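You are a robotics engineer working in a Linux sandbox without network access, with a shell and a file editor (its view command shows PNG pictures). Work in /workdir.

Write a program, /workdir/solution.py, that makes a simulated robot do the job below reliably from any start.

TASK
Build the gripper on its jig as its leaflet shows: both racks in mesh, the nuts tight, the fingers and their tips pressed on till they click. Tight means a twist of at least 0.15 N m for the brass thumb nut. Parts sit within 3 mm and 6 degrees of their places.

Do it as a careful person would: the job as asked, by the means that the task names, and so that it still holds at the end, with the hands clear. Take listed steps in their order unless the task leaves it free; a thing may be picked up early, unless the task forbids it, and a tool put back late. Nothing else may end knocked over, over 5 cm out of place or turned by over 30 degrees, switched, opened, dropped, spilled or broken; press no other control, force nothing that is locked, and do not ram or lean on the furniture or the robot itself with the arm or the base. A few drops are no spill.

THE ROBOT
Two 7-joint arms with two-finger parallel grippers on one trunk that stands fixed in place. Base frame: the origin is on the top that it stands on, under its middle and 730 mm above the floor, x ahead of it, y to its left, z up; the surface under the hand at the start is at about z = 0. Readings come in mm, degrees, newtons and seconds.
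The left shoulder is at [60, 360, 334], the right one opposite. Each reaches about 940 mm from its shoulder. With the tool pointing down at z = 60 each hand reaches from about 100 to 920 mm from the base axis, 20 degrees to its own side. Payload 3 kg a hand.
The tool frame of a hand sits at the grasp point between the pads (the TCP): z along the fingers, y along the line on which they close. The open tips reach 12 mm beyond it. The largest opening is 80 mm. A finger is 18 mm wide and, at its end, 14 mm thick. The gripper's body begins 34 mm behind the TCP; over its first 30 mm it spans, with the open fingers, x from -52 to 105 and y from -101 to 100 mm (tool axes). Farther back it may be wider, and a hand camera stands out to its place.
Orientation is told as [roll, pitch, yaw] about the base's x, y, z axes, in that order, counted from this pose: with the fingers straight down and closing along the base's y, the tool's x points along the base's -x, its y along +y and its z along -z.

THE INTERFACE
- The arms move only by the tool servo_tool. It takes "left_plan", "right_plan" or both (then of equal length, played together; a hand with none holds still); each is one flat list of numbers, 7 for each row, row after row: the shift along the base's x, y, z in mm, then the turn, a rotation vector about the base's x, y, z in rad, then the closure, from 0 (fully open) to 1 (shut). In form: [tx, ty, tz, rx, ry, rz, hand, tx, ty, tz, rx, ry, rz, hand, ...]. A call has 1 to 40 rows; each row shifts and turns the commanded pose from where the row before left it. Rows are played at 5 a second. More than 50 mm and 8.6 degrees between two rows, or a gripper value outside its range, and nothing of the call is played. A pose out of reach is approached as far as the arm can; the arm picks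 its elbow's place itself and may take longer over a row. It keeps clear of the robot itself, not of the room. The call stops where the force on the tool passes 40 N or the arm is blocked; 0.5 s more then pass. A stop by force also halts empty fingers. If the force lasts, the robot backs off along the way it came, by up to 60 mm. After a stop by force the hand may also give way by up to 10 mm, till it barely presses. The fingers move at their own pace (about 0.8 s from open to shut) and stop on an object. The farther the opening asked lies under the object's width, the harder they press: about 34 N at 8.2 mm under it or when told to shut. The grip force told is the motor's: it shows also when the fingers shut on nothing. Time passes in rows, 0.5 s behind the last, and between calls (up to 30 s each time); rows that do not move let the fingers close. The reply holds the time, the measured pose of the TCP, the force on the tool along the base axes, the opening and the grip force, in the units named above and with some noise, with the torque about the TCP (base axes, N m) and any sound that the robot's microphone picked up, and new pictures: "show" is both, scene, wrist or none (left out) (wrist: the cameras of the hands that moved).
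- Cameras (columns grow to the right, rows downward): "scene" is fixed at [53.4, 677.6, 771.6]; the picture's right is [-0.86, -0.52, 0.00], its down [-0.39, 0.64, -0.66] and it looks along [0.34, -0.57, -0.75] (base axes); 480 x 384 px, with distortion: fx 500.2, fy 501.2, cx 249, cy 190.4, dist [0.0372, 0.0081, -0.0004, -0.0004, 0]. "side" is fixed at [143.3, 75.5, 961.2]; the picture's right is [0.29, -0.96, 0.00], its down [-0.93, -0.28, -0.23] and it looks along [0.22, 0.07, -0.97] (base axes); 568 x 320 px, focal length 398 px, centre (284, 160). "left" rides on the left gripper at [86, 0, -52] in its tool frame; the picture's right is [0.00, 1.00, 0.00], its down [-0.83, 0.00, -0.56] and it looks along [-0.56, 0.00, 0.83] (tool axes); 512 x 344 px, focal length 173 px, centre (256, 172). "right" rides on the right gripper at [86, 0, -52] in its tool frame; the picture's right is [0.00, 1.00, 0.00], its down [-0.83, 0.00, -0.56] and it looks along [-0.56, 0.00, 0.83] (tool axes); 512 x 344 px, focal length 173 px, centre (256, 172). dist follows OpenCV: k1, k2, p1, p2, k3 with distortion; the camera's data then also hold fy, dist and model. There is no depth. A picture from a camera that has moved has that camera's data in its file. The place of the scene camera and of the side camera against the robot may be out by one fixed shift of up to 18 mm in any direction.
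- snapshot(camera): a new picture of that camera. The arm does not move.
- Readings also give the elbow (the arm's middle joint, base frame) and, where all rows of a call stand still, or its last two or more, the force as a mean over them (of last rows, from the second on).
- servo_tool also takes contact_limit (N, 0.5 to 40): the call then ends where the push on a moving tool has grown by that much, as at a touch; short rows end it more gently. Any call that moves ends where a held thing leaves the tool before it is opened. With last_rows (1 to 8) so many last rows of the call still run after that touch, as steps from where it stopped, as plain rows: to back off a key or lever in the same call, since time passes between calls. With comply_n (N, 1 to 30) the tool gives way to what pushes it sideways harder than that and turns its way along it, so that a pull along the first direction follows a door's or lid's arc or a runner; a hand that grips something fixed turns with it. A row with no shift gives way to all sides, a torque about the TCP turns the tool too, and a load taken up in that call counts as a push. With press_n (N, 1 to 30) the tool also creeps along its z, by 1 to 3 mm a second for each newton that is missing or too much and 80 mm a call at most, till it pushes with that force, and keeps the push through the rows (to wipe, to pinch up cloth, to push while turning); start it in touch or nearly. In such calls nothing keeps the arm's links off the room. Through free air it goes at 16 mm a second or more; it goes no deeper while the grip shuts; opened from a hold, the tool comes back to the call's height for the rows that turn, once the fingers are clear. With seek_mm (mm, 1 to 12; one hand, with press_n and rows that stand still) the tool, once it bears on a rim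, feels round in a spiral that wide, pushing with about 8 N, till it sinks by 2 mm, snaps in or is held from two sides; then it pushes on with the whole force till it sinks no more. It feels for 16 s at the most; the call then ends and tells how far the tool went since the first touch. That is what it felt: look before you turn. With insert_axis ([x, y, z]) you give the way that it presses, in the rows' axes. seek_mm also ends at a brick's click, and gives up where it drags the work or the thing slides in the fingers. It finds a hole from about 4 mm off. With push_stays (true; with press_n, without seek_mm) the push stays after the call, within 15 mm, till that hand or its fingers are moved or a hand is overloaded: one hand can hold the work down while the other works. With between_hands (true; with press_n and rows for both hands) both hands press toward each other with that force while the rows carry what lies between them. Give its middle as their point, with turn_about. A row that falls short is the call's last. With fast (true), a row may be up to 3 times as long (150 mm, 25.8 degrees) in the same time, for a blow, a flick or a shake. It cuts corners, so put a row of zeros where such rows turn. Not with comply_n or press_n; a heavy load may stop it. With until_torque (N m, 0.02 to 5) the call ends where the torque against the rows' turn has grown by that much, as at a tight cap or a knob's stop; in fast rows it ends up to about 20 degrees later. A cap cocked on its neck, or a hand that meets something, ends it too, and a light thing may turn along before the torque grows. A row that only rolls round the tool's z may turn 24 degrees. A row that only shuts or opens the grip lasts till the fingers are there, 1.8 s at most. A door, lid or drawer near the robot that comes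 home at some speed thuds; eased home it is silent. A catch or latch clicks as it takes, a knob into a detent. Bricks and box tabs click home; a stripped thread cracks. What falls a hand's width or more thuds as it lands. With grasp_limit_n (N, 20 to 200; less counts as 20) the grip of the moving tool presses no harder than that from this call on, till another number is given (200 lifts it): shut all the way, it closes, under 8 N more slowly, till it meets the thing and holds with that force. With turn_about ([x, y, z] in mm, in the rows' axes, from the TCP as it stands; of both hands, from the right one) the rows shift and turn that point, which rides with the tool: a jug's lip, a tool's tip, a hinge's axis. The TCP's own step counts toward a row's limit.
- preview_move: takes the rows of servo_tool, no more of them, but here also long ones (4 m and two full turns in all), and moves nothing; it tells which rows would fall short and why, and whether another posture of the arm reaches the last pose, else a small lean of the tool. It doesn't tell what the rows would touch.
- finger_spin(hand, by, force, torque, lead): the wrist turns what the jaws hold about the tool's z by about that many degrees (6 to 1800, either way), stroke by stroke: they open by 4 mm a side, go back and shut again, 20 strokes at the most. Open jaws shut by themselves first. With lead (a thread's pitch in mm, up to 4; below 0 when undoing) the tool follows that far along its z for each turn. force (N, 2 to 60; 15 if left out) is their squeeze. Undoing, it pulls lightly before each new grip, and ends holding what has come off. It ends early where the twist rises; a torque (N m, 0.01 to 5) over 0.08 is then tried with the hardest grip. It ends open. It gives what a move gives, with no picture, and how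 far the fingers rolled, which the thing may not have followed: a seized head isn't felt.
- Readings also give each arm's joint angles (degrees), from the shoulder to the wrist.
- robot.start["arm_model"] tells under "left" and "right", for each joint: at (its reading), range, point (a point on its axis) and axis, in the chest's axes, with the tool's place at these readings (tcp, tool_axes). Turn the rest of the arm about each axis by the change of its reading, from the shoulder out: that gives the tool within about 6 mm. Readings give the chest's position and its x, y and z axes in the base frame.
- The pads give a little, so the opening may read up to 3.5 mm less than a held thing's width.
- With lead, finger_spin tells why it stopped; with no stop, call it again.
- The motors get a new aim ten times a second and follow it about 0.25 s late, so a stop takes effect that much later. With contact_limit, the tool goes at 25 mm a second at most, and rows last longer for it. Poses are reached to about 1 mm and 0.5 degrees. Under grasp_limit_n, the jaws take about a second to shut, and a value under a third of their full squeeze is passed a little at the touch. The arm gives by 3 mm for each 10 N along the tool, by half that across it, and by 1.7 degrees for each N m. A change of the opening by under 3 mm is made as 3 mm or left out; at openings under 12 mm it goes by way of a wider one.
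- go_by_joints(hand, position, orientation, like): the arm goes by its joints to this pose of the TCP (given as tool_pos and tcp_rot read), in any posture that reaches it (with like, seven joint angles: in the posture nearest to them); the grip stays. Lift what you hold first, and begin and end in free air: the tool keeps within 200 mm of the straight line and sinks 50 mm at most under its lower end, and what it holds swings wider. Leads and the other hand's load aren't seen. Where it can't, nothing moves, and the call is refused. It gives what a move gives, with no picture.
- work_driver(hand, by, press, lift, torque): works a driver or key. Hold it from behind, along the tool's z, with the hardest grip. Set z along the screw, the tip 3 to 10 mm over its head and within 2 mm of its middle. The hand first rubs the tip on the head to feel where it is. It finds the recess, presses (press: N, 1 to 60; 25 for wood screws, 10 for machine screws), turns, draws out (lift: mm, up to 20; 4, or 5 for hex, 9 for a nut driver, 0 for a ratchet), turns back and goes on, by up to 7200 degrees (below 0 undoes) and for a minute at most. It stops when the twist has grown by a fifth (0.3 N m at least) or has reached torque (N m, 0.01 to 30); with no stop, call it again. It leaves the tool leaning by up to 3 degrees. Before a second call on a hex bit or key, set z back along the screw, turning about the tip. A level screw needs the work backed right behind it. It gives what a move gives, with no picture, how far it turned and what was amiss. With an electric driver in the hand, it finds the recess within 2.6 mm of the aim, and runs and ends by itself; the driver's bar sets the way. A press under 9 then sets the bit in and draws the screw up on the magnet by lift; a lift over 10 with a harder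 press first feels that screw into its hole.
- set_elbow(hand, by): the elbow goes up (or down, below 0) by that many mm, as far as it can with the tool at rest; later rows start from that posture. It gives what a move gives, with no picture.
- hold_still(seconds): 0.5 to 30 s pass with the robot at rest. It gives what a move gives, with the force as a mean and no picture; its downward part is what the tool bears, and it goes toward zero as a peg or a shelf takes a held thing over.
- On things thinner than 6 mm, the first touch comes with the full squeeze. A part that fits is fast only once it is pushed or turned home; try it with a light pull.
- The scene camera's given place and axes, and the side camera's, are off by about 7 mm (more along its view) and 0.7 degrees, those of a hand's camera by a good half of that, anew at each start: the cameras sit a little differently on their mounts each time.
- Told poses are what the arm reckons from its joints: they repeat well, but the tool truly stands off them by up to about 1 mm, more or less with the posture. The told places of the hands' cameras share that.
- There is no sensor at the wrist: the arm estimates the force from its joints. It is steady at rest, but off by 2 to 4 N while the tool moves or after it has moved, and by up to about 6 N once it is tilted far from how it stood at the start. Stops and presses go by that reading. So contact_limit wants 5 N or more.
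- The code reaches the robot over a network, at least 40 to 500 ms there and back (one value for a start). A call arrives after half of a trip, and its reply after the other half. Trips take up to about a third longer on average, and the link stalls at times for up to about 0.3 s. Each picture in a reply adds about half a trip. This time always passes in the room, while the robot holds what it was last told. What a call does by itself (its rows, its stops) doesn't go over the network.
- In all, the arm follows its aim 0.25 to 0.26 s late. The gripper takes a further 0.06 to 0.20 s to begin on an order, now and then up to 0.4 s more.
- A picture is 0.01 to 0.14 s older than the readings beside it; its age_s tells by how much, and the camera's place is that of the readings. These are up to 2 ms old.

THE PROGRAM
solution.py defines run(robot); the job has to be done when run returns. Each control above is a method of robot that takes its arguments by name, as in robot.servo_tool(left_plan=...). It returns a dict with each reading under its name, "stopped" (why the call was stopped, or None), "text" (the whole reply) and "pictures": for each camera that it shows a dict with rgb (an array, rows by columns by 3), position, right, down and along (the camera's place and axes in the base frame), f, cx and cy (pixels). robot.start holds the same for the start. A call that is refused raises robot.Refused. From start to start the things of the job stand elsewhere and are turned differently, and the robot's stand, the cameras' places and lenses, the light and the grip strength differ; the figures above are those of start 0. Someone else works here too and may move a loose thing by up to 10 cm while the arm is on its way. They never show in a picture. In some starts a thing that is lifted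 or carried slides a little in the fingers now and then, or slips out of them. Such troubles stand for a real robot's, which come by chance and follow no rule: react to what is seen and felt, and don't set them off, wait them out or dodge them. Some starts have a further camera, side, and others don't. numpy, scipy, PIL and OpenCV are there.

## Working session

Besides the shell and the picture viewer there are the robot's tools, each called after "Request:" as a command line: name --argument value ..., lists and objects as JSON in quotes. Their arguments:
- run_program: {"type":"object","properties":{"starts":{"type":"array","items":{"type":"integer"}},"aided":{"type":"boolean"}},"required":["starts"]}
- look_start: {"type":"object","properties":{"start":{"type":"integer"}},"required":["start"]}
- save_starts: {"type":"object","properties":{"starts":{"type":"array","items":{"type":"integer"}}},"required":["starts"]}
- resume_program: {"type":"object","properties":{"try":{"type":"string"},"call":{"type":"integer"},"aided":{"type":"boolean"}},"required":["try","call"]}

Start 0 reads:
clock: 0.0
left_tool_pos: [447.6, 476.2, 320.3]
left_tcp_rot: [0.0, 0.0, 0.1]
left_ft_force: [0.0, 0.0, 0.0]
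left_moment: [0.0, 0.0, 0.0]
left_gripper_width: 80.1
left_gripper_force: 0.1
left_joint angles: [-16.3, -24.2, -0.4, 145.5, -0.2, 58.7, -16.5]
left_elbow: [8.0, 344.9, 655.9]
right_tool_pos: [637.4, 52.7, 284.1]
right_tcp_rot: [0.0, -0.1, 0.1]
right_ft_force: [0.0, 0.0, 0.0]
right_moment: [0.0, 0.0, 0.0]
right_gripper_width: 80.1
right_gripper_force: 0.0
right_joint angles: [32.6, 31.5, 4.0, 80.9, -2.3, 67.6, 36.7]
right_elbow: [255.1, -229.0, 559.9]
chest position: [0.2, 0.1, 334.0]
chest axes: [[1.0, -0.0002, 0.0], [0.0002, 1.0, 0.0], [0.0, 0.0, 1.0]]
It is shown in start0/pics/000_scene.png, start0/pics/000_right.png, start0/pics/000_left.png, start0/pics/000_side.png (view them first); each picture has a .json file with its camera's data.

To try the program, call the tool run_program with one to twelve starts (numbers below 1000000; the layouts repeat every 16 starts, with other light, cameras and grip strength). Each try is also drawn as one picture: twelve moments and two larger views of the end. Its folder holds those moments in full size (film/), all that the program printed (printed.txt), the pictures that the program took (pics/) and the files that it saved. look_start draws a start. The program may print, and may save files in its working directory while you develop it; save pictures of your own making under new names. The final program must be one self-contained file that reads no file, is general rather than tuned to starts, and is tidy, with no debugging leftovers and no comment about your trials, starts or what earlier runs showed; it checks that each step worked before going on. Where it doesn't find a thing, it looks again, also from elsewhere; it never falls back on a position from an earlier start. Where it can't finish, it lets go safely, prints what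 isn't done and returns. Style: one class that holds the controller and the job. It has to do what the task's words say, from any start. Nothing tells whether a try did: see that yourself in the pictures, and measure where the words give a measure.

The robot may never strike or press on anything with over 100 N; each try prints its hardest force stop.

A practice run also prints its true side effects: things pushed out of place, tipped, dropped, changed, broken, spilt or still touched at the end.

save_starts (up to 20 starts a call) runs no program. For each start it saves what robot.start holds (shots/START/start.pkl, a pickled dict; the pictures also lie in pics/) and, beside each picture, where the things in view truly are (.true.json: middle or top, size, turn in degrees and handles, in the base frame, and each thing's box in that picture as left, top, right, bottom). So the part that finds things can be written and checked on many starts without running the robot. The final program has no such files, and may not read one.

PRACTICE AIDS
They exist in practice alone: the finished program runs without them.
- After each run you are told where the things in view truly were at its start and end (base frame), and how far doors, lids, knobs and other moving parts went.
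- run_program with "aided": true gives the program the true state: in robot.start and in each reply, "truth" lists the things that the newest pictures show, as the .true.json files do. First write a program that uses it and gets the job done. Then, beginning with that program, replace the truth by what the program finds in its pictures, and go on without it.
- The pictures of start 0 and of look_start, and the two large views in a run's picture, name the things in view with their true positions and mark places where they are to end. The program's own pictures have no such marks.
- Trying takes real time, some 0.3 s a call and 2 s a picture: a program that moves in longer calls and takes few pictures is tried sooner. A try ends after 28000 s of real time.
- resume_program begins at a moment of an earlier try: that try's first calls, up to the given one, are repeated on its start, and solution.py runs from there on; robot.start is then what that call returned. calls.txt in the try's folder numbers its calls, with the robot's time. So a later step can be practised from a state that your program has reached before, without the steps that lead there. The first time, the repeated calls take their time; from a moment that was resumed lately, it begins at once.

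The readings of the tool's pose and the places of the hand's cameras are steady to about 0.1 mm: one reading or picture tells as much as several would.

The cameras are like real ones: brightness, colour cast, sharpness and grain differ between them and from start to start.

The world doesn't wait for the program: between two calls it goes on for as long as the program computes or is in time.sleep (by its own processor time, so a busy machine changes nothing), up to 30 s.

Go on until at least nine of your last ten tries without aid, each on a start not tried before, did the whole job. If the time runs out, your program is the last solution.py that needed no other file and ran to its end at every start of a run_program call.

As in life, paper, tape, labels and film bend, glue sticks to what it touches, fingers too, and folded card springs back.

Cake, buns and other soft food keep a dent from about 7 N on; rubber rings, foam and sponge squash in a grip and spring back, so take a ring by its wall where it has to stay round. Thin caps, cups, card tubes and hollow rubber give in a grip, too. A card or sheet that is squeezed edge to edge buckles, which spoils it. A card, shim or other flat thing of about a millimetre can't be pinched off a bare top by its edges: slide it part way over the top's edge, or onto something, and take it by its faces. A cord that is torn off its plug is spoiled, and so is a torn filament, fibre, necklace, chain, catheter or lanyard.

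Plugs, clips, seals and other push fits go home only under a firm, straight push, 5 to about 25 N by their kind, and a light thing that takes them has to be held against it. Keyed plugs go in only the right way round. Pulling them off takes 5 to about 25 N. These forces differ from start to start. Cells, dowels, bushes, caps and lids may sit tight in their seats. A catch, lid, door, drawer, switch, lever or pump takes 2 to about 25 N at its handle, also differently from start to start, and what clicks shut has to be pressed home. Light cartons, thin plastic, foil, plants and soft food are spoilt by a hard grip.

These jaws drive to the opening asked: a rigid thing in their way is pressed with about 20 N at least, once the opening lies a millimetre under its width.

```bash
cd /workdir; ls -laR . | head -60; for f in start0/pics/*.json; do echo $f; cat $f; echo; done; nproc; free -g; python3 -V
```

```text
.:
total 16
drwxr-xr-x  4 agent agent 4096 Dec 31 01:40 .
drwxr-xr-x 22 root  root  4096 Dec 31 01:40 ..
drwxr-xr-x  2 agent agent 4096 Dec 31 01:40 pics
drwxr-xr-x  3 agent agent 4096 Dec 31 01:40 start0

./pics:
total 8
drwxr-xr-x 2 agent agent 4096 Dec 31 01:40 .
drwxr-xr-x 4 agent agent 4096 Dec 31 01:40 ..

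./start0:
total 12
drwxr-xr-x 3 agent agent 4096 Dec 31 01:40 .
drwxr-xr-x 4 agent agent 4096 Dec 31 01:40 ..
drwxr-xr-x 2 agent agent 4096 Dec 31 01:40 pics

./start0/pics:
total 1048
drwxr-xr-x 2 agent agent   4096 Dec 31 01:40 .
drwxr-xr-x 3 agent agent   4096 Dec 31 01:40 ..
-rw-r--r-- 1 agent agent    193 Jan  1  1970 000_left.json
-rw-r--r-- 1 agent agent 238262 Jan  1  1970 000_left.png
-rw-r--r-- 1 agent agent    191 Jan  1  1970 000_right.json
-rw-r--r-- 1 agent agent 222961 Jan  1  1970 000_right.png
-rw-r--r-- 1 agent agent    272 Jan  1  1970 000_scene.json
-rw-r--r-- 1 agent agent 286195 Jan  1  1970 000_scene.png
-rw-r--r-- 1 agent agent    194 Jan  1  1970 000_side.json
-rw-r--r-- 1 agent agent 292746 Jan  1  1970 000_side.png
start0/pics/000_left.json
{"position": [362.1, 476.0, 372.1], "right": [-0.0013, 1.0, -0.0004], "down": [0.8259, 0.0013, 0.5638], "along": [0.5638, 0.0003, -0.8259], "f": 172.7, "cx": 256.0, "cy": 172.0, "age_s": 0.021}
start0/pics/000_right.json
{"position": [551.4, 53.1, 336.3], "right": [-0.0019, 1.0, -0.0007], "down": [0.8252, 0.002, 0.5648], "along": [0.5648, 0.0005, -0.8252], "f": 172.7, "cx": 256.0, "cy": 172.0, "age_s": 0.028}
start0/pics/000_scene.json
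{"position": [53.4, 677.6, 771.6], "right": [-0.856, -0.517, 0.0], "down": [-0.3861, 0.6394, -0.6649], "along": [0.3437, -0.5692, -0.7469], "f": 500.2, "cx": 249.0, "cy": 190.4, "fy": 501.2, "dist": [0.0372, 0.0081, -0.0004, -0.0004, 0], "model": "radial", "age_s": 0.034}
start0/pics/000_side.json
{"position": [143.3, 75.5, 961.2], "right": [0.2908, -0.9568, 0.0], "down": [-0.9305, -0.2828, -0.2328], "along": [0.2228, 0.0677, -0.9725], "f": 398.1, "cx": 284.0, "cy": 160.0, "age_s": 0.045}
2
               total        used        free      shared  buff/cache   available
Mem:               3           0           3           0           0           3
Swap:              0           0           0
Python 3.13.15
```

View /workdir/start0/pics/000_scene.png

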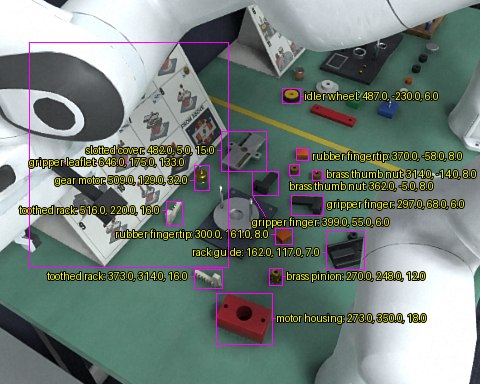

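View /workdir/start0/pics/000_right.png

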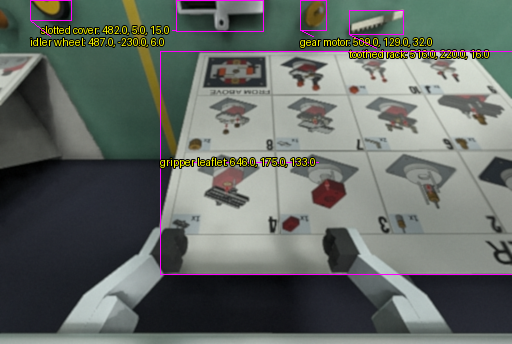

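View /workdir/start0/pics/000_left.png

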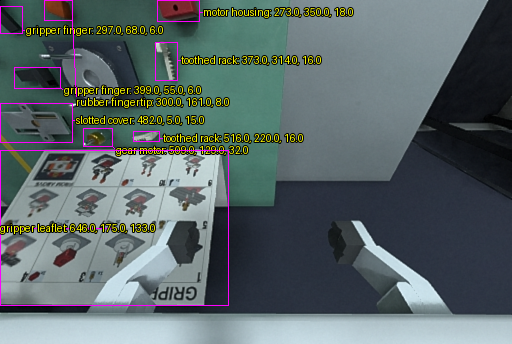

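View /workdir/start0/pics/000_side.png

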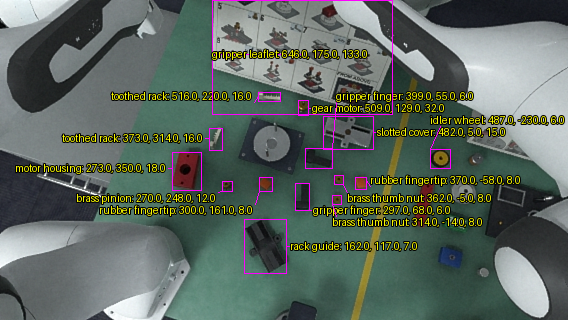

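Request:
save_starts --starts '[0,1,2,3,4,5,6,7,8,9,10,11,12,13,14,15]'

```text
shots/0: start.pkl, pics/000_scene.true.json, pics/000_right.true.json, pics/000_left.true.json, pics/000_side.true.json
shots/1: start.pkl, pics/000_scene.true.json, pics/000_right.true.json, pics/000_left.true.json, pics/000_side.true.json
shots/2: start.pkl, pics/000_scene.true.json, pics/000_right.true.json, pics/000_left.true.json, pics/000_side.true.json
shots/3: start.pkl, pics/000_scene.true.json, pics/000_right.true.json, pics/000_left.true.json, pics/000_side.true.json
shots/4: start.pkl, pics/000_scene.true.json, pics/000_right.true.json, pics/000_left.true.json, pics/000_side.true.json
shots/5: start.pkl, pics/000_scene.true.json, pics/000_right.true.json, pics/000_left.true.json, pics/000_side.true.json
shots/6: start.pkl, pics/000_scene.true.json, pics/000_right.true.json, pics/000_left.true.json, pics/000_side.true.json
shots/7: start.pkl, pics/000_scene.true.json, pics/000_right.true.json, pics/000_left.true.json, pics/000_side.true.json
shots/8: start.pkl, pics/000_scene.true.json, pics/000_right.true.json, pics/000_left.true.json, pics/000_side.true.json
shots/9: start.pkl, pics/000_scene.true.json, pics/000_right.true.json, pics/000_left.true.json, pics/000_side.true.json
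shots/10: start.pkl, pics/000_scene.true.json, pics/000_right.true.json, pics/000_left.true.json, pics/000_side.true.json
shots/11: start.pkl, pics/000_scene.true.json, pics/000_right.true.json, pics/000_left.true.json, pics/000_side.true.json
shots/12: start.pkl, pics/000_scene.true.json, pics/000_right.true.json, pics/000_left.true.json, pics/000_side.true.json
shots/13: start.pkl, pics/000_scene.true.json, pics/000_right.true.json, pics/000_left.true.json, pics/000_side.true.json
shots/14: start.pkl, pics/000_scene.true.json, pics/000_right.true.json, pics/000_left.true.json, pics/000_side.true.json
shots/15: start.pkl, pics/000_scene.true.json, pics/000_right.true.json, pics/000_left.true.json, pics/000_side.true.json
```

Request:
look_start --start 1

```text
clock: 0.0
left_tool_pos: [480.2, 333.8, 376.4]
left_tcp_rot: [0.0, 0.0, 0.0]
left_ft_force: [0.0, 0.0, 0.0]
left_moment: [0.0, 0.0, 0.0]
left_gripper_width: 80.0
left_gripper_force: 0.2
left_joint angles: [3.7, -24.0, -0.1, 136.8, -0.1, 67.2, 3.6]
left_elbow: [6.9, 364.0, 655.9]
right_tool_pos: [576.1, -71.0, 308.6]
right_tcp_rot: [0.0, 0.0, 0.0]
right_ft_force: [0.0, 0.0, 0.0]
right_moment: [0.0, 0.0, 0.0]
right_gripper_width: 80.0
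right_gripper_force: 0.1
right_joint angles: [25.0, 8.7, 4.5, 111.0, -0.8, 60.3, 29.8]
right_elbow: [173.9, -300.1, 634.2]
chest position: [0.1, 0.0, 333.8]
chest axes: [[1.0, -0.0002, 0.0], [0.0002, 1.0, 0.0], [0.0, 0.0, 1.0]]
pictures: runs/002_start1/pics/000_scene.png, runs/002_start1/pics/000_right.png, runs/002_start1/pics/000_left.png, runs/002_start1/pics/000_side.png
```

```bash
cd /workdir; ls -R shots/0 runs; cat shots/0/pics/000_side.true.json; echo; python3 -c "
import pickle
d=pickle.load(open('shots/0/start.pkl','rb'))
for k,v in d.items():
    if k=='pictures':
        for c,p in v.items(): print(c,{a:(b if a!='rgb' else b.shape) for a,b in p.items()})
    else: print(k,':',v)
"; pip list 2>/dev/null
```

```text
runs:
002_start1

runs/002_start1:
pics

runs/002_start1/pics:
000_left.json
000_left.png
000_right.json
000_right.png
000_scene.json
000_scene.png
000_side.json
000_side.png

shots/0:
pics
start.pkl

shots/0/pics:
000_left.json
000_left.png
000_left.true.json
000_right.json
000_right.png
000_right.true.json
000_scene.json
000_scene.png
000_scene.true.json
000_side.json
000_side.png
000_side.true.json
{"time_s": 0.0, "things": [{"name": "gear motor", "centre": [509.0, 129.0, 32.0], "size": [25.0, 25.0, 63.0], "yaw": 24.0, "tilt": 0, "foot_top_z": [0.0, 63.0], "box": [298, 100, 308, 115]}, {"name": "motor housing", "centre": [273.0, 350.0, 18.0], "size": [48.0, 82.0, 35.0], "yaw": -82.0, "tilt": 0, "foot_top_z": [0.0, 35.0], "box": [172, 152, 201, 190]}, {"name": "rack guide", "centre": [162.0, 117.0, 7.0], "size": [116.0, 82.0, 14.0], "yaw": -133.0, "tilt": 0, "foot_top_z": [0.0, 14.0], "box": [244, 219, 286, 273]}, {"name": "brass pinion", "centre": [270.0, 248.0, 12.0], "size": [23.0, 23.0, 24.0], "yaw": -47.0, "tilt": 0, "foot_top_z": [0.0, 24.0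], "box": [222, 181, 232, 191]}, {"name": "slotted cover", "centre": [482.0, 5.0, 15.0], "size": [116.0, 82.0, 6.0], "yaw": -90.0, "tilt": 0, "foot_top_z": [12.0, 18.0], "box": [323, 116, 373, 149]}, {"name": "toothed rack", "centre": [516.0, 220.0, 16.0], "size": [56.0, 11.0, 32.0], "yaw": -78.0, "tilt": 0, "foot_top_z": [0.0, 32.0], "box": [258, 92, 280, 101]}, {"name": "toothed rack", "centre": [373.0, 314.0, 16.0], "size": [56.0, 11.0, 32.0], "yaw": -1.0, "tilt": 0, "foot_top_z": [0.0, 32.0], "box": [209, 128, 222, 150]}, {"name": "brass thumb nut", "centre": [362.0, -5.0, 8.0], "size": [20.0, 20.0, 16.0], "yaw": 179.0, "tilt": 0, "foot_top_z": [0.0, 16.0], "box": [334, 175, 343, 184]}, {"name": "gripper finger", "centre": [297.0, 68.0, 6.0], "size": [19.0, 32.0, 62.0], "yaw": 14.0, "tilt": 103, "foot_top_z": [-10.0, 22.0], "box": [295, 183, 309, 210]}, {"name": "rubber fingertip", "centre": [370.0, -58.0, 8.0], "size": [15.0, 25.0, 22.0], "yaw": -63.0, "tilt": 90, "foot_top_z": [0.0, 15.0], "box": [355, 177, 366, 189]}, {"name": "brass thumb nut", "centre": [314.0, -14.0, 8.0], "size": [20.0, 20.0, 16.0], "yaw": 165.0, "tilt": 0, "foot_top_z": [0.0, 16.0], "box": [332, 195, 341, 204]}, {"name": "gripper finger", "centre": [399.0, 55.0, 6.0], "size": [19.0, 32.0, 62.0], "yaw": -86.0, "tilt": 103, "foot_top_z": [-10.0, 22.0], "box": [305, 148, 332, 168]}, {"name": "rubber fingertip", "centre": [300.0, 161.0, 8.0], "size": [15.0, 25.0, 22.0], "yaw": -19.0, "tilt": 90, "foot_top_z": [0.0, 15.0], "box": [259, 177, 272, 191]}, {"name": "gripper leaflet", "centre": [646.0, 175.0, 133.0], "size": [420.0, 193.0, 265.0], "yaw": -90.0, "tilt": 0, "foot_top_z": [0.0, 265.0], "box": [212, 0, 392, 114]}, {"name": "idler wheel", "centre": [487.0, -230.0, 6.0], "size": [44.0, 44.0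, 12.0], "yaw": -90.0, "tilt": 0, "foot_top_z": [0.0, 12.0], "box": [430, 149, 450, 168]}]}
stopped : None
text : clock: 0.0
left_tool_pos: [447.6, 476.2, 320.3]
left_tcp_rot: [0.0, 0.0, 0.1]
left_ft_force: [0.0, 0.0, 0.0]
left_moment: [0.0, 0.0, 0.0]
left_gripper_width: 80.1
left_gripper_force: 0.1
left_joint angles: [-16.3, -24.2, -0.4, 145.5, -0.2, 58.7, -16.5]
left_elbow: [8.0, 344.9, 655.9]
right_tool_pos: [637.4, 52.7, 284.1]
right_tcp_rot: [0.0, -0.1, 0.1]
right_ft_force: [0.0, 0.0, 0.0]
right_moment: [0.0, 0.0, 0.0]
right_gripper_width: 80.1
right_gripper_force: 0.0
right_joint angles: [32.6, 31.5, 4.0, 80.9, -2.3, 67.6, 36.7]
right_elbow: [255.1, -229.0, 559.9]
chest position: [0.2, 0.1, 334.0]
chest axes: [[1.0, -0.0002, 0.0], [0.0002, 1.0, 0.0], [0.0, 0.0, 1.0]]
clock : 0.0
left_tool_pos : [447.6, 476.2, 320.3]
left_tcp_rot : [0.0, 0.0, 0.1]
left_ft_force : [0.0, 0.0, 0.0]
left_moment : [0.0, 0.0, 0.0]
left_gripper_width : 80.1
left_gripper_force : 0.1
left_joint angles : [-16.3, -24.2, -0.4, 145.5, -0.2, 58.7, -16.5]
left_elbow : [8.0, 344.9, 655.9]
right_tool_pos : [637.4, 52.7, 284.1]
right_tcp_rot : [0.0, -0.1, 0.1]
right_ft_force : [0.0, 0.0, 0.0]
right_moment : [0.0, 0.0, 0.0]
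right_gripper_width : 80.1
right_gripper_force : 0.0
right_joint angles : [32.6, 31.5, 4.0, 80.9, -2.3, 67.6, 36.7]
right_elbow : [255.1, -229.0, 559.9]
chest position : [0.2, 0.1, 334.0]
chest axes : [[1.0, -0.0002, 0.0], [0.0002, 1.0, 0.0], [0.0, 0.0, 1.0]]
scene {'position': array([ 53.4, 677.6, 771.6]), 'right': array([-0.856, -0.517,  0.   ]), 'down': array([-0.3861,  0.6394, -0.6649]), 'along': array([ 0.3437, -0.5692, -0.7469]), 'f': 500.2, 'cx': 249.0, 'cy': 190.4, 'fy': 501.2, 'dist': array([ 0.0372,  0.0081, -0.0004, -0.0004,  0.    ]), 'model': 'radial', 'age_s': 0.034, 'rgb': (384, 480, 3)}
right {'position': array([551.4,  53.1, 336.3]), 'right': array([-1.9e-03,  1.0e+00, -7.0e-04]), 'down': array([0.8252, 0.002 , 0.5648]), 'along': array([ 5.648e-01,  5.000e-04, -8.252e-01]), 'f': 172.7, 'cx': 256.0, 'cy': 172.0, 'age_s': 0.028, 'rgb': (344, 512, 3)}
left {'position': array([362.1, 476. , 372.1]), 'right': array([-1.3e-03,  1.0e+00, -4.0e-04]), 'down': array([0.8259, 0.0013, 0.5638]), 'along': array([ 5.638e-01,  3.000e-04, -8.259e-01]), 'f': 172.7, 'cx': 256.0, 'cy': 172.0, 'age_s': 0.021, 'rgb': (344, 512, 3)}
side {'position': array([143.3,  75.5, 961.2]), 'right': array([ 0.2908, -0.9568,  0.    ]), 'down': array([-0.9305, -0.2828, -0.2328]), 'along': array([ 0.2228,  0.0677, -0.9725]), 'f': 398.1, 'cx': 284.0, 'cy': 160.0, 'age_s': 0.045, 'rgb': (320, 568, 3)}
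arm_model : {'left': {'at': [-16.29, -24.2, -0.41, 145.47, -0.15, 58.74, -16.49], 'range': [[-164.0, 164.0], [-99.0, 99.0], [-164.0, 164.0], [6.0, 174.0], [-164.0, 164.0], [-33.0, 179.0], [-209.0, 119.0]], 'point': [[60.0, 360.0, 0.0], [60.0, 360.0, 0.0], [-64.3, 323.7, 288.3], [7.7, 345.3, 322.1], [363.3, 451.4, 193.2], [363.3, 451.4, 193.2], [447.6, 476.4, 86.2]], 'axis': [[0.0, 0.0, -1.0], [-0.2805, 0.9599, 0.0], [0.3935, 0.115, -0.9121], [-0.2867, 0.958, -0.0029], [-0.8192, -0.2436, 0.5191], [-0.2854, 0.9584, -0.0006], [0.0, 0.0006, 1.0]], 'slides': [False, False, False, False, False, False, False], 'tcp': [447.6, 476.3, -13.8], 'tool_axes': [[-1.0, -0.0017, 0.0], [-0.0017, 1.0, -0.0006], [0.0, -0.0006, -1.0]]}, 'right': {'at': [32.56, 31.5, 3.96, 80.89, -2.32, 67.63, 36.7], 'range': [[-164.0, 164.0], [-99.0, 99.0], [-164.0, 164.0], [6.0, 174.0], [-164.0, 164.0], [-33.0, 179.0], [-209.0, 119.0]], 'point': [[60.0, -360.0, 0.0], [60.0, -360.0, 0.0], [199.1, -271.1, 269.5], [255.2, -228.6, 226.5], [566.7, 0.3, 156.9], [566.7, 0.3, 156.9], [637.3, 53.0, 50.0]], 'axis': [[0.0, 0.0, 1.0], [-0.5382, 0.8428, 0.0], [0.4403, 0.2812, 0.8527], [-0.5865, 0.8091, 0.0361], [0.7409, 0.554, -0.3797], [-0.5993, 0.8005, -0.0014], [0.0016, -0.0006, -1.0]], 'slides': [False, False, False, False, False, False, False], 'tcp': [637.5, 52.9, -50.0], 'tool_axes': [[-1.0, -0.0021, -0.0016], [-0.0021, 1.0, -0.0006], [0.0016, -0.0006, -1.0]]}}
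```

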